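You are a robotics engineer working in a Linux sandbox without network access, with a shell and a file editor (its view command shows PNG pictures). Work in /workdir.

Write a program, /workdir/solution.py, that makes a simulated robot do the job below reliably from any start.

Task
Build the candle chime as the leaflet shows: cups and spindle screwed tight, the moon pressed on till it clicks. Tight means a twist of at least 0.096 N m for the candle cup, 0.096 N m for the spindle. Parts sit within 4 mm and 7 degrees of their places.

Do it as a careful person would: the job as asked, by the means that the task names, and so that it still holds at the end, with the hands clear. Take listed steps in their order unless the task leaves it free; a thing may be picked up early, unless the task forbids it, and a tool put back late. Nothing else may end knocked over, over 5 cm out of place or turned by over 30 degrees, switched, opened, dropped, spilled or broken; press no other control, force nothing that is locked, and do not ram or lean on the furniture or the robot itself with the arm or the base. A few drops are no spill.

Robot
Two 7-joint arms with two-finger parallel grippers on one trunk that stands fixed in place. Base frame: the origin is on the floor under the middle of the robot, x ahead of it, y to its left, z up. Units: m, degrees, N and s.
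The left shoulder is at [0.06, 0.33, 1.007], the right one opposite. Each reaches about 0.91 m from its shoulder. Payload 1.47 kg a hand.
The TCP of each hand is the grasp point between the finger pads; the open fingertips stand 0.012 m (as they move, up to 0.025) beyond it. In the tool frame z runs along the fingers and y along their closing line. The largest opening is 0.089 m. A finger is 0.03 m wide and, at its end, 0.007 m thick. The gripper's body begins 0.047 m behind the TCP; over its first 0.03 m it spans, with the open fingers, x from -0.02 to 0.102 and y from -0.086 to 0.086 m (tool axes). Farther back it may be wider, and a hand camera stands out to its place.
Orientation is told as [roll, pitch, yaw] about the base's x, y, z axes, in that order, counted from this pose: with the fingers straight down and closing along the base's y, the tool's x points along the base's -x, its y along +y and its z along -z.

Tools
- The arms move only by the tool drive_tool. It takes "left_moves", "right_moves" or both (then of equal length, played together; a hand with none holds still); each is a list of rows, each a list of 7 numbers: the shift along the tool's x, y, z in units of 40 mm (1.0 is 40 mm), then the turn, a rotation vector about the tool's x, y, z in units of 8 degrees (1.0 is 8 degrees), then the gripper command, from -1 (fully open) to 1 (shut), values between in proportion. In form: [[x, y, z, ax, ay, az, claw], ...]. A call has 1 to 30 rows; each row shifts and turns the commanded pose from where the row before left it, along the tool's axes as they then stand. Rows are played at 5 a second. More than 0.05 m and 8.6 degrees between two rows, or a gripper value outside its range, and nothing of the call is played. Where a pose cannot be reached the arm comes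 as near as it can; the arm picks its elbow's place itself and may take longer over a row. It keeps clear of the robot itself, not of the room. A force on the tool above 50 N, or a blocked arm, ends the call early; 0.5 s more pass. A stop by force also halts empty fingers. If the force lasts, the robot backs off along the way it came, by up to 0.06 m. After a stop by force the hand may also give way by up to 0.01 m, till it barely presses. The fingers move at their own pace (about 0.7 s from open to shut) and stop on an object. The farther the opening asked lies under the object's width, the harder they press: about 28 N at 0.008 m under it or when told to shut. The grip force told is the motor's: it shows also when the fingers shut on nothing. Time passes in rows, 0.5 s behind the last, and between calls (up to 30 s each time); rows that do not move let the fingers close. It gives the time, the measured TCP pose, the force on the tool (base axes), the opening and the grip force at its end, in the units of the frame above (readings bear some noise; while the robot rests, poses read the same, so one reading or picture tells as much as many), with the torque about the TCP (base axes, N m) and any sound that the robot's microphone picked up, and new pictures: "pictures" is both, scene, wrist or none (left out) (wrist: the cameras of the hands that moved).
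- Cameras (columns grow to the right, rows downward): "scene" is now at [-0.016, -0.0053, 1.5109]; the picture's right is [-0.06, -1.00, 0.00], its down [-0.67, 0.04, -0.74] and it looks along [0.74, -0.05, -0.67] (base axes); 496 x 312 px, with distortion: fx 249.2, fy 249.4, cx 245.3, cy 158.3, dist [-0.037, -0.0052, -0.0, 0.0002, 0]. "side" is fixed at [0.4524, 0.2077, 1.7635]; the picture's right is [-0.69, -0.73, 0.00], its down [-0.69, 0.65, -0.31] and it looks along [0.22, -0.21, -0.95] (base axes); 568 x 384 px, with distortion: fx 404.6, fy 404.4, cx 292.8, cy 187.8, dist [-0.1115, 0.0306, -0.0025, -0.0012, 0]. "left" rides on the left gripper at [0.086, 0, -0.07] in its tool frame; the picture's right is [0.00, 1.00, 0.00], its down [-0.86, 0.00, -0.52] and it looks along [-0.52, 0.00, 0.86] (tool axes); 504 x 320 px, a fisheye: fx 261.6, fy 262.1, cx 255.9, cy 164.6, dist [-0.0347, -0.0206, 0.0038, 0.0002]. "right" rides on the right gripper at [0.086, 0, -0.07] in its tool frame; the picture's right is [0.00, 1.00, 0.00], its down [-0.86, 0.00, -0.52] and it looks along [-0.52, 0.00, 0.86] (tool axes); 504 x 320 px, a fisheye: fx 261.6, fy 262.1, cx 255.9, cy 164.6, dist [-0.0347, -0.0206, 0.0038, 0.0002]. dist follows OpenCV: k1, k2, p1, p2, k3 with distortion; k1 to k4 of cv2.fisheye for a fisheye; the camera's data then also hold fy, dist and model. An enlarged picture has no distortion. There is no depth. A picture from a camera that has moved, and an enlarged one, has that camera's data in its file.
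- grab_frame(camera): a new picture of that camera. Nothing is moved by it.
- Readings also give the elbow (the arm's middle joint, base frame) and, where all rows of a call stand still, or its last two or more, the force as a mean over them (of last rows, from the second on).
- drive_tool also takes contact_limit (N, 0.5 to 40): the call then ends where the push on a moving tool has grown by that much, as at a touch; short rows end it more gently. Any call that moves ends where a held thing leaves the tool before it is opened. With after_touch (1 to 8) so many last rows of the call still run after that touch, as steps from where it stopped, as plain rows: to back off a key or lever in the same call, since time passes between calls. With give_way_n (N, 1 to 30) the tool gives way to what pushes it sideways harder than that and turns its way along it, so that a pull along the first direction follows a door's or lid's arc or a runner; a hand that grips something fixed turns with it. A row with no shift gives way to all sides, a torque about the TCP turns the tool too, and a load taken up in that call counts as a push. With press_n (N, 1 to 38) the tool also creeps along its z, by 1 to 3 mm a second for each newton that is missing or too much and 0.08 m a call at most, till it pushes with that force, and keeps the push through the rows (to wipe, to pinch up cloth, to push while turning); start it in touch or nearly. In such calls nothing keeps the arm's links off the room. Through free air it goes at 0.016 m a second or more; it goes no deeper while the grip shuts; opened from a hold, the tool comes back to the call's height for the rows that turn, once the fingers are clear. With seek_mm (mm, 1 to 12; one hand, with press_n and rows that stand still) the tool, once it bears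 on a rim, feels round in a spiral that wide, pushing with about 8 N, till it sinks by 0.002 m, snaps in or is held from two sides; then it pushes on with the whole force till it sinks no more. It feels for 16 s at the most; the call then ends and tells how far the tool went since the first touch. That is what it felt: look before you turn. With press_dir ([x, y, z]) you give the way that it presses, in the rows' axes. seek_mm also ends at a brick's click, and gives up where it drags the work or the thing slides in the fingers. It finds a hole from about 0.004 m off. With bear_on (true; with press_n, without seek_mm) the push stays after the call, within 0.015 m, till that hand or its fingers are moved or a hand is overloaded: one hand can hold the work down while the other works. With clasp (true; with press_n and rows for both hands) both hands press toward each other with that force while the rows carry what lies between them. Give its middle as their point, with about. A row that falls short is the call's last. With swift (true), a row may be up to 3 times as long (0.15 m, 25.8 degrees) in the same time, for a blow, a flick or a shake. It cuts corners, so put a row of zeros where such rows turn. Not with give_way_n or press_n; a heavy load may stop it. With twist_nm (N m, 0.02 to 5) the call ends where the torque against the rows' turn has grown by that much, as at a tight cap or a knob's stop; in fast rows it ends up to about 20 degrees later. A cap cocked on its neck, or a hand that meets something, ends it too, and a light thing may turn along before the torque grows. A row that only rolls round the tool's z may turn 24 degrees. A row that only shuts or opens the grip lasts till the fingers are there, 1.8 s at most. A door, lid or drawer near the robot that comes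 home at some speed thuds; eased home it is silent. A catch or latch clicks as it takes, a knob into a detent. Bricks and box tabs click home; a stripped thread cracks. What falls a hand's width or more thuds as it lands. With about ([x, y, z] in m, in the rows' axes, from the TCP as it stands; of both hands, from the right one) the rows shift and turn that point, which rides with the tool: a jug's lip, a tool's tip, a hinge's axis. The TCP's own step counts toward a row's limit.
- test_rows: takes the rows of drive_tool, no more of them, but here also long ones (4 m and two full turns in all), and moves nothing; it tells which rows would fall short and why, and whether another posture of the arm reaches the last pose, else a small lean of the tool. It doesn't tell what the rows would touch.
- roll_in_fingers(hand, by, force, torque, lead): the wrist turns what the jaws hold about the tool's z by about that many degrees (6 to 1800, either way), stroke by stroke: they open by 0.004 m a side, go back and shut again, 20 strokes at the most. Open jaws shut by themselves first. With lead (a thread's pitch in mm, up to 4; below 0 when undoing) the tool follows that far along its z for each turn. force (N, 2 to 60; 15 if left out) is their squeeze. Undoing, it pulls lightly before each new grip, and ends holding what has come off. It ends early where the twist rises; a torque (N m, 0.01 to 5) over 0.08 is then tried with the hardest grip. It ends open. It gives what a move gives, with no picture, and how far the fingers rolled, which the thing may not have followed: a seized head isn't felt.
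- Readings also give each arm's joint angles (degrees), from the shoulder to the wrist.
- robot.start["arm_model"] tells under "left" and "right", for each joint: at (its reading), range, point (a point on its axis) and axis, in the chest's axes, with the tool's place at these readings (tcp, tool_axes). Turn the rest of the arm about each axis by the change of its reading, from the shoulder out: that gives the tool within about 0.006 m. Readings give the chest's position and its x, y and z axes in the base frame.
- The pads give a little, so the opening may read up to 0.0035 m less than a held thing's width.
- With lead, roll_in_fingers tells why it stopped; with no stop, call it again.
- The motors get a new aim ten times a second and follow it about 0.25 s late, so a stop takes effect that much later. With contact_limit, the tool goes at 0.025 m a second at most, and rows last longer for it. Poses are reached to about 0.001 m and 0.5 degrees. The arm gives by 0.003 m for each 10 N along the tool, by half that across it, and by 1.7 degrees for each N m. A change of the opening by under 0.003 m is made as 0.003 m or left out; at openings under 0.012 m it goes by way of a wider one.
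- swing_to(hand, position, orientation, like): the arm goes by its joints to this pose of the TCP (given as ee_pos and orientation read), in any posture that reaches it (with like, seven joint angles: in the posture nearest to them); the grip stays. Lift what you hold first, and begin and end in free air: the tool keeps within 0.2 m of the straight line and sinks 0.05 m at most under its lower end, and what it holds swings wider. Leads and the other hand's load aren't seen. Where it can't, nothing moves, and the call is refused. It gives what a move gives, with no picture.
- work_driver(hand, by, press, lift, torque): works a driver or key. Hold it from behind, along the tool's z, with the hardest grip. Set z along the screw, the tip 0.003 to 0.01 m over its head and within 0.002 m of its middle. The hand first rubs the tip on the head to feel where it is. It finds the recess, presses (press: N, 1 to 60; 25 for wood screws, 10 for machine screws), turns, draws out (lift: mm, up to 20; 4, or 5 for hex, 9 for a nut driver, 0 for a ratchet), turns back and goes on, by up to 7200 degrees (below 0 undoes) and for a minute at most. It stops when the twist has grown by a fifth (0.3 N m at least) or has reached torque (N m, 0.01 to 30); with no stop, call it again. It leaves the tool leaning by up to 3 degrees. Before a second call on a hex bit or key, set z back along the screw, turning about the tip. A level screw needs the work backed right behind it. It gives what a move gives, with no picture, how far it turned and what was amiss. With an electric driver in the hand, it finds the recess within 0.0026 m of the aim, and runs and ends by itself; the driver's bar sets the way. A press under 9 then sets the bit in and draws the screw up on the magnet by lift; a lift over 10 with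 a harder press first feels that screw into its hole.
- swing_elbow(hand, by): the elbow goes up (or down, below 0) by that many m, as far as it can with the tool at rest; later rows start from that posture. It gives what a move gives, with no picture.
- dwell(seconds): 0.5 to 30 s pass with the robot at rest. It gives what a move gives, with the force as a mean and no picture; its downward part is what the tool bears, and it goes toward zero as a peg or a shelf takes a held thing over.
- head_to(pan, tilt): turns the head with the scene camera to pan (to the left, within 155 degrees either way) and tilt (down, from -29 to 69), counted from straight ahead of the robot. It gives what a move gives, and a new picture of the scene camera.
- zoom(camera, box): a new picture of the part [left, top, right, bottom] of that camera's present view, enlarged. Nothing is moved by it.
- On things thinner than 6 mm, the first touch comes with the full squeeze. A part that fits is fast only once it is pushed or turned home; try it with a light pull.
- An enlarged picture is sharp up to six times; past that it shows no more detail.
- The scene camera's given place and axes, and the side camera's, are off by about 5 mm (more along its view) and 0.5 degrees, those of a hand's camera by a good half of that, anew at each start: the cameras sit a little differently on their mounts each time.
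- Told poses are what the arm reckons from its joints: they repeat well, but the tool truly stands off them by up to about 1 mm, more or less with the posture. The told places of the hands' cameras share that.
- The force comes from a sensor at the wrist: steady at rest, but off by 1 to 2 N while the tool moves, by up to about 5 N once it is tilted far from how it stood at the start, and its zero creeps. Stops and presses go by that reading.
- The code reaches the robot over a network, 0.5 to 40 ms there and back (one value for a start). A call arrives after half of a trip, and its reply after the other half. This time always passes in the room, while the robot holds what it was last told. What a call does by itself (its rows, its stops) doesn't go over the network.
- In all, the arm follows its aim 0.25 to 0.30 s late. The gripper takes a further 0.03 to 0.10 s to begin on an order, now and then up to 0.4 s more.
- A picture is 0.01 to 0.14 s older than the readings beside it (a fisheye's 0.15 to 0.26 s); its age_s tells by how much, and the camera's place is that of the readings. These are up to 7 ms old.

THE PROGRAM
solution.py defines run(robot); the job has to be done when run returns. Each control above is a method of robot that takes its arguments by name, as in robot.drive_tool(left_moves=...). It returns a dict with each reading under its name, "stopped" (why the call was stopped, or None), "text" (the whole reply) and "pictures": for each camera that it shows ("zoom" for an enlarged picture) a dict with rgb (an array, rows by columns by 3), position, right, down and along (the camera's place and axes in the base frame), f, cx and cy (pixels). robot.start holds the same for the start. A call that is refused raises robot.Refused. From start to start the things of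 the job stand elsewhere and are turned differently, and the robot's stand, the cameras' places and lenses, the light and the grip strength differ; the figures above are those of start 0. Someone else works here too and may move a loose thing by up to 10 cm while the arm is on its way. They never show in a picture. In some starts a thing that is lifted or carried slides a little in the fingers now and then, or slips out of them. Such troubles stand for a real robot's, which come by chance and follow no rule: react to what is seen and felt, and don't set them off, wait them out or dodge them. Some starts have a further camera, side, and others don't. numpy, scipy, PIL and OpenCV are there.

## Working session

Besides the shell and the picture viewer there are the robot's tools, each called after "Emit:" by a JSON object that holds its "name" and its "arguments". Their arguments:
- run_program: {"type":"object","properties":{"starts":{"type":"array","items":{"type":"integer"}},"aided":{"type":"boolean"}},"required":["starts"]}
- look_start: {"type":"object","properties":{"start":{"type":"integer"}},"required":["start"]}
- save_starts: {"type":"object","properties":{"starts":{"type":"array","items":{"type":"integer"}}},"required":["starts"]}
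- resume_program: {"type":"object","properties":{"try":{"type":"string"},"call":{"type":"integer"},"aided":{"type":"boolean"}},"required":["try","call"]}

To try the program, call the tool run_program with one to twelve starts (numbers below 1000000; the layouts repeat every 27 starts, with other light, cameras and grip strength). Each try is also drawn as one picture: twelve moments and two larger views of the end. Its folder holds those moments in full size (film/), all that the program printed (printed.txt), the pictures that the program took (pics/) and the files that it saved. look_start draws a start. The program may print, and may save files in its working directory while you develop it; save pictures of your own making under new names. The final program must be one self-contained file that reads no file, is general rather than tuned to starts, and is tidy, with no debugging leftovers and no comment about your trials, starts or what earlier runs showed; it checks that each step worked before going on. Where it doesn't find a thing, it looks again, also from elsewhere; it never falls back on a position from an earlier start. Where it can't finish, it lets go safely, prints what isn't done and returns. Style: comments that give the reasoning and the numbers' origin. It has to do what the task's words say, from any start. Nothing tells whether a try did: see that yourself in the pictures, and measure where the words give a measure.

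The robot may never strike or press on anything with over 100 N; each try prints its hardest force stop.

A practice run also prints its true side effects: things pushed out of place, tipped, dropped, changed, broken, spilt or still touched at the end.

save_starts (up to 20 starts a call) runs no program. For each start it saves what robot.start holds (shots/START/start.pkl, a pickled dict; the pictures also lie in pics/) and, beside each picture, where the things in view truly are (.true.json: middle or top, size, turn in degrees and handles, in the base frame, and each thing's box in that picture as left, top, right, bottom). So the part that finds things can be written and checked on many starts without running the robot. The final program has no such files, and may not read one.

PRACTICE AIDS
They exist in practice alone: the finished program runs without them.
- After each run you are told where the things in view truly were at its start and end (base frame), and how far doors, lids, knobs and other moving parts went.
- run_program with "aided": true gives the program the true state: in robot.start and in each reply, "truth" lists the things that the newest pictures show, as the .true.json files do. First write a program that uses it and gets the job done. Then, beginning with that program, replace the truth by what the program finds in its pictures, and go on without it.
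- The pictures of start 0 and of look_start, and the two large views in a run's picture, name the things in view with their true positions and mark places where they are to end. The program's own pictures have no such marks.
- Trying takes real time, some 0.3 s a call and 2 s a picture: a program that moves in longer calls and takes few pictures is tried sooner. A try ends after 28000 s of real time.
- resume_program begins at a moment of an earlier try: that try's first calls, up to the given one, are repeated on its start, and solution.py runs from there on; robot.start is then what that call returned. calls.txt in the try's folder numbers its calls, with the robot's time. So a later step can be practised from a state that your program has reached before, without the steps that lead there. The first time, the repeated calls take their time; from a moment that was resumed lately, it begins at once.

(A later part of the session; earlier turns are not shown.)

```bash
cd /workdir; sed -n 1,380p src/g_job.py
```

```text
# ----------------------------------------------------------------------- job

TRIES = 8               # of each step
ALLOWED_SHIFT, ALLOWED_TURN = 4 * MM, 7     # the task's bounds on a part's place
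GIVE = 0.15 * MM        # how far the arm gives sideways for each newton
TIGHT = 0.16            # N m: the 0.096 that is asked, and three times the torque reading's noise
CONFIRMED = 0.8         # of that, when read again as a mean: still twice its noise over the 0.096
SNUG = 0.09             # N m: well over the noise, and what the fingers can still give on a thin shaft
PITCH = 1 * MM
WITHIN_REACH = -145     # a heading of the carrier with an arm toward the robot; as on the leaflet, one eye is too far
PRESSES = (12, 18, 24, 32)      # N: a push fit takes from 6 to 30


class Seat(Thing):
    """A part as it sits on its parent; the place is given in the parent's frame (mm)."""

    def __init__(self, kind, parent, x=0, y=0, z=0, turned_by=0):
        self.parent, self.place, self.tried = parent, move(x * MM, y * MM, z * MM) @ turn(z=turned_by), False
        super().__init__(kind, [*parent.links, Link(self.place)])

    @property
    def home(self):
        return self.parent.pose @ self.place

    @property
    def height(self):
        """How far it is short of home."""
        return (inverse(self.home) @ self.pose)[2, 3]

    @property
    def spun(self):
        return bearing((inverse(self.home) @ self.pose)[:3, 0])

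    def set(self, height, spun=0):
        self.links[-1].nominal, self.links[-1].correction = self.place @ move(z=height) @ turn(z=spun), np.zeros(6)


class Job(World):

    # ---- looking

    def picture(self, arm, thing, margin=0.01):
        return self.shoot(arm, around(thing.middle, thing.mesh.radius + margin))

    def pictures(self, arms, points):
        """A close picture from each arm, and from the last a wide one: close ones hardly show the base's turn."""
        views = [self.shoot(arm, points) for arm in arms]
        wide = np.concatenate([points, around(self.base.middle, (PLATE[0], PLATE[0], 0))])
        return [*views, self.shoot(arms[-1], wide, views[-1].links[0])]

    def pictures_of(self, arms, thing, margin=0.01):
        return self.pictures(arms, around(thing.middle, thing.mesh.radius + margin))

    def face(self, arm, thing, down=35):
        """Brings the arm's camera close to the thing, looking from so many degrees off straight down."""
        def wish(T, eye):
            sight = eye - thing.middle
            return ((angle(sight, UP) - down) / 15) ** 2 + 15 * abs(length(sight) - 2.2 * thing.mesh.radius)

        space = self.space([thing.middle], arm)
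        self.travel(arm, self.viewpoint(arm, thing.middle, space, wish, near=thing.mesh.radius + 3 * MM))

    def besides(self, *things):
        return [other for other in self.things if other not in things]

    def stack(self, top):
        """A built part, all that it stands on, and what stands on it."""
        return [self.base, *(seat for seat in self.built if seat.links[-1] in top.links or seat.parent is top)]

    def recognise(self, thing, views):
        """From afar, a part can be mistaken for itself lying another way: tries all ways again on close pictures."""
        def weight(each):
            return evidence([each], views, others) * plausible(each)

        others, spots = self.besides(thing), self.spots(0.003)
        spots = spots[length((spots - thing.middle)[:, :2]) < 0.025]
        pinpoint(thing, views, others)
        rivals = [rival for way in rests(thing.kind) for rival in matches(thing.kind, [way], views, spots, others)]
        rival = max(rivals, key=weight, default=thing)
        note(self.robot, 'recognise', thing.kind.name, round(weight(thing)), thing.pose[:3, 2], round(weight(rival)), rival.pose[:3, 2])
        # A true fit weighs 50 to 200.
        if weight(rival) > 1.2 * max(weight(thing), 20):
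            thing.links = rival.links
        self.refind(thing, views)

    def refind(self, thing, views):
        """Corrects a loose thing's pose by close pictures."""
        share = pinpoint(thing, views, self.besides(thing))
        note(self.robot, 'refind', thing.kind.name, round(share, 2), thing.middle / MM, 'tilt', round(angle(thing.pose[:3, 2], UP), 1), 'yaw', round(bearing(thing.pose[:3, 0])), views=views, things=[thing])
        if share < SEEN:
            self.loose.remove(thing)
            self.refuted.append(thing)
            raise Trouble(f"the {thing.kind.name} is no longer where it was seen")

    def find_load(self, arm, views):
        """Finds how the part truly sits between the fingers, and gives the leeways of that."""
        load = arm.load
        load.links[0] = next(view for view in views if arm.camera.mount in view.links).links[0]
        free_to_spin = bool(load.kind.period) and not arm.plan.grip.flat and not arm.plan.grip.at

        def slips(mm, degrees):
            """The pads hold it in their middle and along their plane; it can slide and turn in that plane."""
            return {load.links[1]: leeway((mm, 0.3, mm), (1, degrees, 1)),
                    load.links[2]: leeway(0, (0, 0, 4 * free_to_spin))}

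        # It most likely sits as it was taken, or as last seen. A wider search counts only if it fits clearly better,
        # since the end of a part is easily matched to the rim of the seat behind it.
        best, most, last_seen, spun = None, -1, load.links[1].correction, load.links[2].pose
        searches = [(np.zeros(6), 0, 0, 0), (last_seen, 0, 0, 0), (last_seen, 3, 8, 0), (last_seen, 15, 30, 0)]
        searches += [(last_seen, 15, 30, rolled) for rolled in (-30, 30)] * free_to_spin
        for start, mm, degrees, rolled in searches:
            load.links[1].correction, leeways = start, slips(max(mm, 3), max(degrees, 8))
            load.links[2].nominal, load.links[2].correction = spun @ turn(z=rolled), np.zeros(6)
            width = 1.5 * scan(load, views, leeways, self.things) if mm else 5
            share = adjust([load], views, leeways, width, self.things)[0][0]
            if free_to_spin and (best is None or share < 0.5):
                scan_spin(load, views, min(45, load.kind.period / 2), self.things)
                share = adjust([load], views, leeways, 5, self.things)[0][0]
            if share > most + 0.04:
                best, most = (leeways, [(link.nominal, link.correction) for link in leeways]), share
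            if mm and most > 0.5:
                break
        leeways, states = best
        for link, state in zip(leeways, states):
            link.nominal, link.correction = state
        return leeways

    def measure(self, top, views, holder=None):
        """Corrects the poses of a built part and its stack, and of the holder's load, by close pictures.

        The first view's hand counts as standing where it is told, so that the result is good for that hand's moves.
        Gives, for each part of the stack, the share of its outline that is seen.
        """
        stack, held = self.stack(top) if top else [], [holder.load] if holder else []
        leeways = {seat.links[-1]: leeway((side, side, 0.5), (tilt, tilt, spun))
                   for seat in stack[1:] for side, tilt, spun in [seat.kind.play]}
        leeways[self.base.links[0]] = leeway((2, 2, 0.5), (0.1, 0.1, 1))
        leeways.update({view.links[0]: 1.5 * POSE_ERROR for view in views if view.links[0] is not views[0].links[0]})
        leeways.update(self.find_load(holder, views) if holder else {})

        def fitted():
            shares, counts = np.transpose(adjust(stack + held, views, leeways, 8, self.besides(*stack)))
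            return shares, counts, np.average(shares[:len(stack)], weights=counts[:len(stack)] + 1e-9) if stack else 1

        shares, counts, share = fitted()
        # The lightest touch sets the carrier, a striker or the wheel spinning.
        spun = [seat for seat, seen, count in zip(stack, shares, counts)
                if seat.kind.spins_freely and seen < 0.55 and count > 100]
        for seat in spun:
            seat.links[-1].correction = np.zeros(6)     # a fit at the wrong spin has left it askew
            scan_spin(seat, views, seat.kind.period / 2, self.besides(seat))
        if spun:
            shares, counts, share = fitted()
        note(None, searched := share < 0.5, quiet=1)
        if share < 0.5:
            # The base may have been pushed, and the column may lean by its 2.3 degrees of play.
            ranges = {self.base.links[0]: leeway((3, 3, 0)),
                      **{seat.links[-1]: leeway(0, (2.5, 2.5, 0)) for seat in stack if seat.kind is COLUMN}}
            scan(stack[counts[:len(stack)].argmax()], views, ranges, self.besides(*stack))
            shares, counts, share = fitted()
        self.base.links[0].accept()
        note(self.robot, 'measure', 'SEARCHED' * int(searched), 'SPUN' * len(spun), {t.kind.name[:4]: (round(float(s), 2), int(n)) for t, s, n in zip(stack + held, shares, counts) if n}, 'base', self.base.pose[:3, 3] / MM, round(bearing(self.base.pose[:3, 0]), 1), *[('lean', (t.pose[:2, 2] / DEG).round(1)) for t in stack if t.kind is COLUMN], *[('held', (l.links[1].correction / leeway(1, 1)).round(1), round(float(bearing((l.links[1].nominal @ l.links[2].pose @ holder.plan.hold)[:3, 0])), 1)) for l in held], 'obs', [(v.links[0].correction[:3] / MM).round(1) for v in views[1:2]], views=views, things=stack + held)
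        if share < SEEN:
            raise Trouble(f"the {top.kind.name} is no longer where it was seen")
        if held and shares[-1] < SEEN:
            raise Trouble(f"the {held[0].kind.name} is not seen between the fingers")
        return dict(zip(stack, shares))

    def occupant(self, seat, views):
        """The part that the pictures show in the seat, home or part of the way; None if an empty seat fits better."""
        # From afar, the occupant may have been taken for a loose part.
        doubles = [thing for thing in self.loose
                   if thing.kind is seat.kind and length(thing.middle - seat.middle) < (seat.kind.depth + 10) * MM]
        self.loose = [thing for thing in self.loose if thing not in doubles]
        self.measure(seat.parent, views)
        views = views[:-1]      # the wide one adds nothing here
        stack = [thing for thing in self.stack(seat.parent) if thing is not seat]
        best, most = None, evidence(stack, views, self.besides(seat, *stack))
        note(None, empty := most, quiet=1)
        for height in (seat.height, *np.arange(0, seat.kind.depth + 4, 6) * MM):
            thing = Thing(seat.kind, [Link(seat.pose @ move(z=height - seat.height))])
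            share = pinpoint(thing, views, self.besides(seat))
            weight = evidence([*stack, thing], views, self.besides(seat, *stack))
            # Clutter can pass for a part that is half-way in, so such a one has to show clearly.
            if weight > most and (share > CLEARLY_SEEN or self.sits(thing, seat, seat.kind.short)):
                best, most = thing, weight
                note(None, kept := share, quiet=1)
                if share > 0.6:
                    break
        self.loose += [] if best else doubles
        note(None, off := inverse(seat.home) @ (best or seat).pose, quiet=1)
        note(self.robot, 'check', seat.kind.name, best and round(kept, 2), 'evidence', round(most - empty), off[:3, 3] / MM, rotvec(off) / DEG, views=views, things=[best or seat])
        return best

    @staticmethod
    def sits(thing, seat, short):
        """Whether the thing is in the seat or at most so many mm short of it, to 3/4 of the task's bounds."""
        if thing is None:
            return False
        off = inverse(seat.home) @ thing.pose
        x, y, z = (apply(off, thing.mesh.middle[None] * UP)[0] - thing.mesh.middle * UP) / MM
        return np.hypot(x, y) < 3 and -3 < z < short + 2 and angle(off[:3, 2], UP) < 5

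    def inspect(self, seat):
        """The seat's occupant, seen from two new places."""
        for arm in self.arms:
            self.face(arm, seat, RANDOM.uniform(45, 75))
        return self.occupant(seat, self.pictures_of(self.arms, seat, 0.03))

    def check(self, arm, seat, short):
        """The seat's occupant, seen from where the hands are; if it doesn't seem to sit there, from new places."""
        thing = self.occupant(seat, self.pictures_of((arm, self.other(arm)), seat, 0.015))
        return thing if self.sits(thing, seat, short) else self.inspect(seat)

    # ---- gripping

    def plan(self, thing, path_of, grips=None, arms=None, rival=None):
        ends = path_of(np.full((1, 3), 0.5))[0][0, [0, -1]]
        space = self.space(apply(ends, thing.mesh.middle[None])[:, 0], without=[thing])
        plan = best_plan(arms or self.arms, thing, grips or thing.kind.grips, path_of, space, rival)
        note(self.robot, 'plan', thing.kind.name, plan=plan)
        return plan

    def plans_for(self, thing, seat):
        """One plan that takes the thing to the seat; else two, with a meeting in the air between them; else none."""
        seating = [grip for grip in thing.kind.grips if grip.seats]
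        direct = self.plan(thing, carrying(thing, seat), seating)
        if direct and direct.cost < 4.5:
            return [direct]
        for grip, arm in itertools.product(thing.kind.grips, self.nearest_first(thing)):
            giver = self.plan(thing, lifting(thing), [grip], [arm])
            taker = giver and self.plan(thing, lowering(seat), seating, [self.other(arm)], rival_of(giver))
            if taker and (direct is None or max(giver.cost, taker.cost) + 2 < direct.cost):
                middle = self.tray.pose[:3, 3]
                space = self.space([middle + 0.2 * UP], without=[thing])
                place = meeting([giver, taker], thing.kind, middle, space, self.peril)
                if place is not None:
                    giver.path, taker.path = np.r_[giver.path, place[None]], np.r_[place[None], taker.path]
                    return [giver, taker]
        return [direct] if direct else []

    def nearest_first(self, thing):
        return sorted(self.arms, key=lambda arm: length(thing.middle - arm.shoulder))

    def make_way(self, arm, tools, opening):
        """Sends the other hand home if it is near where this one is to go."""
        other = self.other(arm)
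        space = Space(None, filling(other.bodies(other.aim, other.width)), tools[:1, :3, 3])
        if space.clearance(arm, tools, opening).min() < 0.04:
            self.go_home(other)

    def stand_off(self, plan, thing):
        """Goes to where the open fingers point at the thing."""
        if not self.other(plan.arm).load:
            self.make_way(plan.arm, plan.tools, plan.opening)
        plan.arm.set_fingers(plan.opening)
        self.travel(plan.arm, thing.pose @ plan.hold @ move(z=-STAND_OFF))

    def pick(self, thing, seat):
        """Picks the thing up for the seat, and gives the plans; none if there is no grip for that."""
        views = []
        if not thing.sunk:
            arm = self.nearest_first(thing)[0]
            self.face(arm, thing)
            views.append(self.picture(arm, thing, 0.025))
            self.recognise(thing, views)
        for _ in range(3):
            plans = self.plans_for(thing, seat)
            if not plans:
                return plans
            plan, arm = plans[0], plans[0].arm
            self.stand_off(plan, thing)
            views.insert(0, self.picture(arm, thing))
            self.refind(thing, views)
            if length(thing.skin - apply(plan.path[0], thing.mesh.skin)).max() < 3 * MM:
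                break
        # Should the grip fail, it is not known where the thing is.
        self.loose.remove(thing)
        arm.reach(plan, thing)
        gripped = apply(thing.pose, plan.centre[None])
        if gripped[0, 2] - self.ground(gripped)[0] < 9 * MM and abs(thing.pose[2, 2]) < 0.5:
            # A slim part lies so low that, with the planned gap to the ground, the fingertips may ride up over it.
            arm.touch_down(5 * MM, 0.8 * MM)
            plan.hold = inverse(thing.pose) @ arm.aim
        arm.squeeze()
        arm.carry(thing.kind)
        arm.slide(pose(plan.path[2, :3, 3] - plan.path[0, :3, 3]) @ arm.aim, 6 * MM)
        return plans

    def hand_over(self, giver, taker):
        """Passes the part from one hand to the other."""
        load = giver.arm.load
        self.make_way(giver.arm, giver.tools, giver.opening)
        self.travel(giver.arm, giver.path[-1] @ giver.hold)
        load.links[0] = Link(giver.arm.told)
        for _ in range(2):
            self.stand_off(taker, load)
            self.measure(None, [self.picture(plan.arm, load) for plan in (taker, giver)], giver.arm)
        taker.arm.reach(taker, load)
        taker.arm.squeeze()
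        giver.arm.withdraw()
        taker.arm.carry(load.kind)

    def nudge(self, thing):
        """Pushes a loose part along the ground, away from what keeps the hands off it."""
        space = self.space([thing.middle], without=[thing])
        pushes = [(*plan_nudge(arm, thing, space), arm) for arm in self.arms]
        cost, start, end, arm = min(pushes, key=lambda push: push[0])
        note(self.robot, 'nudge', arm.name, round(cost, 1), start[:3, 3] / MM, end[:3, 3] / MM, start[:3, 2])
        if thing.sunk or cost >= FORBIDDEN:
            raise Trouble(f"no hand can get at the {thing.kind.name}")
        over = start @ move(z=-STAND_OFF)
        self.make_way(arm, np.array([start, end, over]), 0)
        arm.set_fingers(0)
        self.travel(arm, over, rest=0)
        self.loose.remove(thing)
        self.surveyed = False
        # The ground is felt for, since a thin part gives the fingertips only a millimetre or two to push on.
        arm.slide(start, 5 * MM, contact_limit=5)
        arm.touch_down(HOVER, 1.5 * MM)
        if arm.told[2, 3] < start[2, 3] - HOVER / 5:
            arm.slide(move(z=arm.aim[2, 3] - end[2, 3]) @ end, 4 * MM, contact_limit=6)
        arm.slide(arm.aim @ move(z=-STAND_OFF), 10 * MM)

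    def fetch(self, seat):
        """Gets a part for the seat into a hand that can bring it there, and gives that hand's plan."""
        for _ in range(3):
            self.survey()
            # Out of a row the nearest comes first: the far seats are served first, and they need the most lean.
            things = sorted((thing for thing in self.loose if thing.kind is seat.kind),
                            key=lambda thing: thing.middle[0] if thing.sunk else length(thing.middle - seat.middle))
            if not things:
                raise Trouble(f"no {seat.kind.name} is to be seen")
            for thing in things:
                plans = self.pick(thing, seat)
                if len(plans) == 2:
                    self.hand_over(*plans)
                if plans:
                    return plans[-1]
            self.nudge(things[0])
        raise Trouble(f"no hand can get at a {seat.kind.name}")

    def set_down(self, arm):
        """Lays the load on a free place of the mat, as nearly in a way that it rests as the hand allows."""
        kind, hold, opening = arm.load.kind, inverse(arm.in_hand), arm.plan.opening
        ways = np.array([T for T, _ in rests(kind)][bool(kind.holder):])
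        skin = kind.mesh.skin[::len(kind.mesh.skin) // 200]
        self.go_home(self.other(arm))
        space = self.space([self.tray.pose[:3, 3]], arm)

        def part(rows):
            x, y, fall, roll, pitch, yaw, spun, way = rows.T
            spun = spun - wrap(spun, kind.period) if kind.period else spun
            T = turn(roll, pitch, yaw) @ ways[np.minimum(way, len(ways) - 1).astype(int)] @ turn(z=spun)
            return self.tray.pose @ move(x, y, fall - apply(T, skin)[..., 2].min(1)) @ T

        def cost(rows, _):
            T, awry = part(rows), np.sqrt(rows[:, 2] / (3 * MM) + length(rows[:, 3:5]) / 5) + np.floor(rows[:, 7]) / 2
            room = space.room(apply(T, skin[::7])).min(1)
            return awry + shortfall(room, 5 * MM, 35 * MM, 3) + ease(arm, T @ hold, opening, space, 5 * MM)

        x, y = TRAY_HALF - 0.07     # room to roll
        rows, value = search(cost, (-x, -y, 0, -90, -90, -180, -180, 0), (x, y, 0.05, 90, 90, 180, 180, len(ways)),
                             seeds=RANDOM.uniform(-1, 1, (1500, 8)) * (x, y, 0, 0, 0, 180, 180, 0), rounds=14)
        note(self.robot, 'set_down', round(value, 1), rows)
        if value >= FORBIDDEN:
            raise Trouble(f"there is no place to lay down the {kind.name}")
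        goal = part(rows[None])[0] @ hold
        self.travel(arm, move(z=2 * HOVER) @ goal, rest=0)
        arm.slide(move(z=-4 * MM) @ goal, 2 * MM, contact_limit=3)
        arm.withdraw()

    def free_hands(self):
        for arm in sorted(self.arms, key=lambda arm: bool(arm.load)):
            if arm.load:
                self.set_down(arm)
            elif arm.plan:
                arm.withdraw()
```

```bash
cd /workdir; sed -n 380,720p src/g_job.py
```

```text
                arm.withdraw()

    # ---- joining

    def watch(self, plan, target, earlier):
        """Puts the other hand's camera where it sees the target from the side, and gives that line of sight.

        It looks across the working camera's line, across the plane in which the part can slip, and not as earlier.
        """
        arm, other = plan.arm, self.other(plan.arm)
        tools = plan.tools[[-5, -3, -1]]    # over the seat, in it, and drawn back
        working = unit((tools[0] @ arm.camera.pose)[:3, 3] - target)

        def wish(T, eye):
            sight = unit(eye - target)
            return (2 * dot(sight, working) ** 2 + 2 * (1 - abs(dot(sight, tools[0, :3, 1]))) ** 2
                    + ((angle(sight, UP) - 62) / 18) ** 2 + 12 * length(eye - target)
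                    + sum(np.maximum(3 - angle(sight, each) / 12, 0) for each in earlier))

        space = self.space([target], other, extra=[filling(arm.bodies(T, plan.opening)[:2]) for T in tools])
        self.travel(other, self.viewpoint(other, target, space, wish, near=0.022), rest=SETTLE * bool(earlier))
        return (other.aim @ other.camera.pose)[:3, 3] - target

    def insert(self, plan, seat):
        """Brings the held part over its seat, lines it up by both cameras, lowers it and lets go."""
        arm, kind = plan.arm, seat.kind
        end = inverse(seat.home) @ plan.path[-1]
        spun, last, mouth = bearing(end[:3, 0]), end[2, 3], kind.depth * MM
        joint = (seat.home @ move(z=mouth))[:3, 3]

        def tool(height):
            return seat.home @ turn(z=spun) @ move(z=height) @ inverse(arm.in_hand)

        def height():
            return (inverse(seat.home) @ arm.told @ arm.in_hand)[2, 3]

        def measure():
            points = np.concatenate([around(joint, 0.03), apply(arm.told @ arm.in_hand, kind.mesh.skin[::10])])
            self.measure(seat.parent, self.pictures((arm, self.other(arm)), points), arm)
            # The hand makes up for a slip by standing otherwise than planned, and there may be no room for that.
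            tools = np.array([tool(mouth), tool(last), tool(last) @ move(z=-STAND_OFF)])
            gap = self.space([joint]).clearance(arm, tools, plan.opening, laden=False).min()
            if gap < -2 * MM or arm.strain(tools).max() > 1.2:
                raise Trouble(f"the {kind.name} has slipped too far in the fingers")

        def lower():
            """Slowly where it meets its seat and where it gets home, since a stop comes 0.3 s late."""
            free, aside, stalls = arm.feel(joint)[0], np.zeros(3), 0
            bottom = last - 1.5 * MM * (last < (kind.short + 0.5) * MM)
            for goal, step in ((max(mouth - 5 * MM, bottom), MM), (last + 4 * MM, 3 * MM), (bottom, MM)):
                while height() > goal + MM and not arm.slide(pose(aside) @ tool(goal), step, contact_limit=3):
                    if height() < last + 1.5 * MM:
                        return True
                    # A chamfer pushes it toward the middle; the arm follows by as much as it has given.
                    force = arm.feel(joint)[0] - free
                    note(self.robot, 'stall', round(height() / MM, 1), force)
                    aside, stalls = aside + force * GIVE * (1, 1, 0), stalls + 1
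                    if stalls > 4:
                        return False
            return True

        seat.tried, sights = True, []
        seat.set(kind.short * MM, spun * (kind.period == 360))
        for _ in range(3):
            sights.append(self.watch(plan, joint + 5 * MM * UP, sights))
            self.travel(arm, tool(mouth + HOVER))
            measure()
            arm.slide(tool(mouth + 3 * MM), 4 * MM, rest=SETTLE)
            measure()
            if lower():
                note(self.robot, 'seated', round(height() / MM, 1), round(last / MM, 1))
                return arm.withdraw()
            arm.slide(move(z=mouth + HOVER - height()) @ arm.aim, 3 * MM, rest=SETTLE)
        raise Trouble(f"the {kind.name} does not go into its seat")

    def fit(self, seat):
        """Fetches a part and puts it into the seat. After a slip it may have fallen in, wholly or in part."""
        kind = seat.kind
        thing = self.inspect(seat) if seat.tried else None
        if not self.sits(thing, seat, kind.short):
            if thing:
                thing.sunk = kind.depth
                self.loose.append(thing)
            plan = self.fetch(seat)
            self.insert(plan, seat)
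            thing = self.check(plan.arm, seat, kind.short)
            if not self.sits(thing, seat, kind.short):
                raise Trouble(f"the {kind.name} is not seen in its seat")
        if kind.spins_freely:
            seat.set(seat.height, wrap(bearing((inverse(seat.home) @ thing.pose)[:3, 0]), kind.period))
        self.built.append(seat)

    def grasp(self, seat, degrees, grips=None):
        """Puts a hand's fingers round a built part to turn it that way; gives the hand and how far it can turn."""
        plan = self.plan(seat, twisting(seat, degrees), grips)
        if plan is None:
            raise Trouble(f"no hand can turn the {seat.kind.name}")
        self.stand_off(plan, seat)
        self.measure(seat, self.pictures_of([plan.arm], seat))
        plan.arm.reach(plan, seat)
        return plan.arm, bearing((inverse(plan.path[0]) @ plan.path[-1])[:3, 0])

    def screw(self, seat):
        """Screws the part down by its widest grip; a long thread first by whichever grip allows the longest strokes."""
        kind = seat.kind
        if seat.height > 4 * PITCH:
            self.strokes(seat, kind.grips, SNUG)[0].withdraw()
        arm, tight = self.strokes(seat, kind.grips[:1], TIGHT)
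        if tight and seat.parent is not self.base:
            # The twist has taken the column to the end of its play of about 7 degrees: back to the middle.
            arm.squeeze([seat.pose @ turn(z=4) @ inverse(seat.pose) @ arm.aim], rest=1)
        arm.withdraw()
        thing = self.check(arm, seat, 0)
        if not (tight and self.sits(thing, seat, 0)):
            seat.set((inverse(seat.home) @ (thing or seat).pose)[2, 3])
            raise Trouble(f"the {kind.name} is not screwed home")

    def strokes(self, seat, grips, enough):
        """Turns the part clockwise in strokes till the twist is enough; gives the hand and whether it got so."""
        arm, sweep = self.grasp(seat, -1000, grips)
        sweep, hold, axis = abs(sweep), arm.plan.hold, seat.pose[:3, 3]

        def turned():
            return -bearing((inverse(seat.pose) @ arm.aim @ inverse(hold))[:3, 0])

        def arc(end):
            """From where the tool is to that angle. It follows the thread, and presses on it by up to 1 N."""
            angles = np.linspace(turned(), end, int(abs(end - turned()) / ROW[1]) + 2)[1:]
            return seat.pose @ turn(z=-angles) @ move(z=-(PITCH / 360 + 0.3 * MM / sweep) * angles) @ hold

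        def twist(readings):
            return np.mean([arm.feel(axis)[1][2] for _ in range(readings)])

        def meets(free):
            """One stroke. Where a twist stops it, it goes on in small steps, each felt at rest, till that is enough."""
            arm.aim, twists = arm.told, []
            arm.squeeze(arc(sweep), twist_nm=SNUG)
            for _ in range(int(sweep)):
                if turned() > sweep - 2:
                    break
                twists.append(arm.feel(axis, arc(turned() + 2.5))[1][2] - free)
                note(self.robot, 'twist', round(turned()), round(twists[-1], 3))
                if twists[-1] > enough:
                    return True
                if len(twists) >= 3 and max(twists[-3:]) < SNUG / 2:
                    arm.play(arc(sweep), twist_nm=SNUG)
                    twists = []
            return False

        free, left = twist(2), 360 * (seat.height / PITCH + 1.5)
        while left > 0:
            met = meets(free)
            if met:
                # The sensor's zero wanders with the posture, so the twist is read again, against the open hand.
                held = twist(3)
                arm.set_fingers(arm.plan.opening)
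                held -= twist(3)
                note(self.robot, 'confirm', round(held, 3))
                if held > CONFIRMED * enough:
                    seat.set(0)
                    return arm, True
            note(self.robot, 'stroke', round(turned()), 'z', round((inverse(seat.home) @ arm.told @ inverse(hold))[2, 3] / MM, 1))
            left -= max(turned(), 30)
            seat.links[-1].nominal = seat.links[-1].nominal @ move(z=-np.clip(seat.height, 0, PITCH * turned() / 360))
            arm.set_fingers(arm.plan.opening, arc(0))
            free = twist(2) if met else free
        return arm, False

    def align(self, seat, heading, share=0.7):
        """Turns a part that spins freely to a heading, to that share of the task's bounds; tells if it had to.

        Headings count on the base, but a striker's on the carrier that it goes round with.
        """
        reach = max([MM, *(length(each.place[:2, 3]) for each in self.built if each.parent is seat)])
        allowed = share * min(ALLOWED_TURN, ALLOWED_SHIFT / reach / DEG)
        period = 360 if seat.kind is CARRIER else seat.kind.period      # its arms differ by how their strikers point
        frame, arms = seat.parent if seat.kind is STRIKER else self.base, self.nearest_first(seat)
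        for touches in range(6):
            # A flat part hardly shows its turn to a camera that faces it, so two look.
            for arm in arms:
                self.face(arm, seat)
            if self.measure(seat, self.pictures_of(arms, seat))[seat] < CLEARLY_SEEN:
                raise Trouble(f"the {seat.kind.name} is not seen clearly")
            degrees = wrap(heading - bearing((inverse(frame.pose) @ seat.pose)[:3, 0]), period)
            note(self.robot, 'align', seat.kind.name, round(degrees, 1))
            # Once touched it is turned nearer, lest the next look's noise call for another touch.
            if abs(degrees) <= allowed * (0.7 if touches else 1):
                return touches > 0
            if frame is not self.base and not self.plan(seat, twisting(seat, degrees)):
                self.align(frame, WITHIN_REACH, 2)
            arm, sweep = self.grasp(seat, degrees)
            angles = np.linspace(0, sweep, int(abs(sweep) / 2.5) + 2)[1:]   # slowly, or the strikers swing and spin
            arm.squeeze(seat.pose @ turn(z=angles) @ arm.plan.hold, rest=2)
            seat.set(seat.height, bearing((inverse(seat.home) @ arm.told @ inverse(arm.plan.hold))[:3, 0]))
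            arm.withdraw()
        raise Trouble(f"the {seat.kind.name} does not turn into place")

    def arrange(self, carrier, heading):
        """Aligns strikers and carrier. A touch of one may turn another, so it ends with a round that needs none."""
        for _ in range(4):
            touched = [self.align(seat, 0, 0.6) for seat in self.built if seat.parent is carrier]
            if not self.align(carrier, heading) and not any(touched):
                return
        raise Trouble("the strikers keep turning")

    def press(self, seat):
        """Presses the moon down till it clicks, with the side of the shut fingers, which is flat and held level."""
        space = self.space([seat.middle], without=[seat])
        top = np.ptp(seat.mesh.skin[:, 2])

        def tool(headings, height):
            """The fingers' side lies 15 mm under the TCP; it bears 8 mm beyond it, in the middle of the pads."""
            place = (seat.home @ move(z=top + height))[:3, 3] + 15 * MM * UP
            return pose(place) @ tool_axes(headings, 90) @ move(z=-8 * MM)

        # Across the crescent, lest its edge get between the fingers.
        headings = np.arange(-120, 120, 3.0)
        along = 4 * np.cos((headings - bearing(seat.pose[:3, 0])) * DEG) ** 8
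        costs = np.array([ease(arm, tool(headings, 0), 0, space, 10 * MM) + along for arm in self.arms])
        if costs.min() >= FORBIDDEN:
            raise Trouble(f"no hand can press the {seat.kind.name}")
        arm, heading = self.arms[costs.min(1).argmin()], headings[costs.min(0).argmin()]
        # The shut fingers would hide it, so it is measured beforehand.
        self.face(arm, seat, 60)
        self.measure(seat, self.pictures_of([arm], seat, 0.03))
        over = tool(heading, seat.height + HOVER)
        self.make_way(arm, np.array([over, over @ move(z=-STAND_OFF)]), 0)
        arm.set_fingers(0)
        self.travel(arm, over, rest=0)
        arm.heard, clicked = "", False
        if not arm.slide(tool(heading, -3 * MM), 2 * MM, contact_limit=3):
            for force in PRESSES:
                arm.play(rest=12, press_n=force, press_dir=[-1, 0, 0])
                note(self.robot, 'press', force, arm.told[:3, 3] / MM, arm.read('force'), arm.heard)
                clicked = "snap" in arm.heard or "click" in arm.heard
                if clicked:
                    break
        # Straight up and well clear, since a drag on the moon would leave the column leaning.
        arm.aim = arm.told
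        arm.slide(move(z=2 * HOVER) @ arm.aim, 3 * MM, rest=1)
        if not clicked:
            raise Trouble(f"the {seat.kind.name} does not click")
        seat.set(0, seat.spun)

    def straighten(self, top, column):
        """Stands the column upright by the topmost part: once pushed to the end of its play, it stays leaning."""
        whole = Thing(None, self.base.links, Mesh(box(10, 10, 0, 280)))
        for _ in range(3):
            for arm in self.arms:
                self.face(arm, whole, 60)
            self.measure(top, [self.picture(arm, whole) for arm in self.arms])
            off = (self.base.pose - top.pose)[:3, 3] * (1, 1, 0)
            note(self.robot, 'straighten', off / MM)
            if length(off) < 0.75 * ALLOWED_SHIFT:
                return
            arm, _ = self.grasp(top, 1)
            arm.squeeze(line(arm.aim, pose((self.base.pose - top.pose)[:3, 3] * (1, 1, 0)) @ arm.aim, MM), rest=2)
            arm.withdraw()
            column.set(0, column.spun)
        raise Trouble("the column stays leaning")

    # ---- the whole

    def prepare(self):
        """Brings both arms into their working posture and calibrates the cameras."""
        for arm in self.arms:
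            arm.slide(move(z=max(0, arm.home[2, 3] - arm.aim[2, 3])) @ arm.aim)
            arm.swing_home()
        self.calibrate()

    def steps(self):
        """The leaflet's steps in its order. Heights are those of each seat over its parent's underside."""
        cups = [Seat(CUP, self.base, x, y, 8) for x, y in STUDS]
        column = Seat(COLUMN, self.base, z=8)
        bar, spindle = Seat(BAR, column, z=119.6, turned_by=90), Seat(SPINDLE, column, z=124.1)
        carrier, vane = Seat(CARRIER, spindle, z=72, turned_by=WITHIN_REACH), Seat(VANE, spindle, z=88)
        moon = Seat(MOON, spindle, z=112.7, turned_by=90)
        strikers = [Seat(STRIKER, carrier, 78 * np.cos(eye * DEG), 78 * np.sin(eye * DEG), -53) for eye in EYES]
        return [*((step, cup) for cup in cups for step in (self.fit, self.screw)),
                (self.fit, column), (self.fit, bar), (self.fit, spindle), (self.screw, spindle),
                *((self.fit, Seat(CANDLE, cup, z=13)) for cup in cups),
                *((self.fit, Seat(BELL, bar, x, z=6.8)) for x in (-52, 52)),
                (self.fit, carrier), (self.align, carrier, WITHIN_REACH, 2),
                *((self.fit, striker) for striker in strikers), (self.arrange, carrier, -90),
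                (self.fit, vane), (self.align, vane, 0),
                (self.fit, moon), (self.align, moon, 90), (self.press, moon),
                # Last, a look at all that later steps may have moved.
                (self.arrange, carrier, -90), (self.align, carrier, -90, 0.9), (self.align, vane, 0),
                (self.straighten, moon, column)]

    def do(self, step, *arguments):
        """Does a step, with free hands and a true picture of the table."""
        self.free_hands()
        self.survey()
        step(*arguments)

    def leave(self):
        """Lays down what is held, and takes both hands clear."""
        self.free_hands()
        for arm in self.arms:
            self.go_home(arm)

    def persist(self, action, *arguments):
        """Tries the action till it works, and tells whether it did."""
        for _ in range(TRIES):
            try:
                action(*arguments)
                return True
            except Exception as trouble:    # also a refused call, or a fit that breaks down: a new look is the remedy
                note(self.robot, 'TROUBLE', trouble)
                print(f"trouble: {trouble}")
                self.surveyed = False
        return False

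    def build(self):
        """Goes through the steps, and gives the names of those not done."""
        if not self.persist(self.prepare):
            return ["every step"]
        steps, undone = self.steps(), []
        names = [f"{step.__name__} the {seat.kind.name}" for step, seat, *_ in steps]
        for number, (step, *arguments) in enumerate(steps):
            if not self.persist(self.do, step, *arguments):
                # The leaflet's order forbids going on without a part; one that only points wrongly is no hindrance.
                if step not in (self.align, self.arrange):
                    return undone + names[number:]
                undone.append(names[number])
        return undone


def run(robot):
    job = Job(robot)
    undone = job.build()
    if not job.persist(job.leave):
        undone.append("take the hands clear")
    print("not done: " + ", ".join(undone) if undone else "the chime is built")
```

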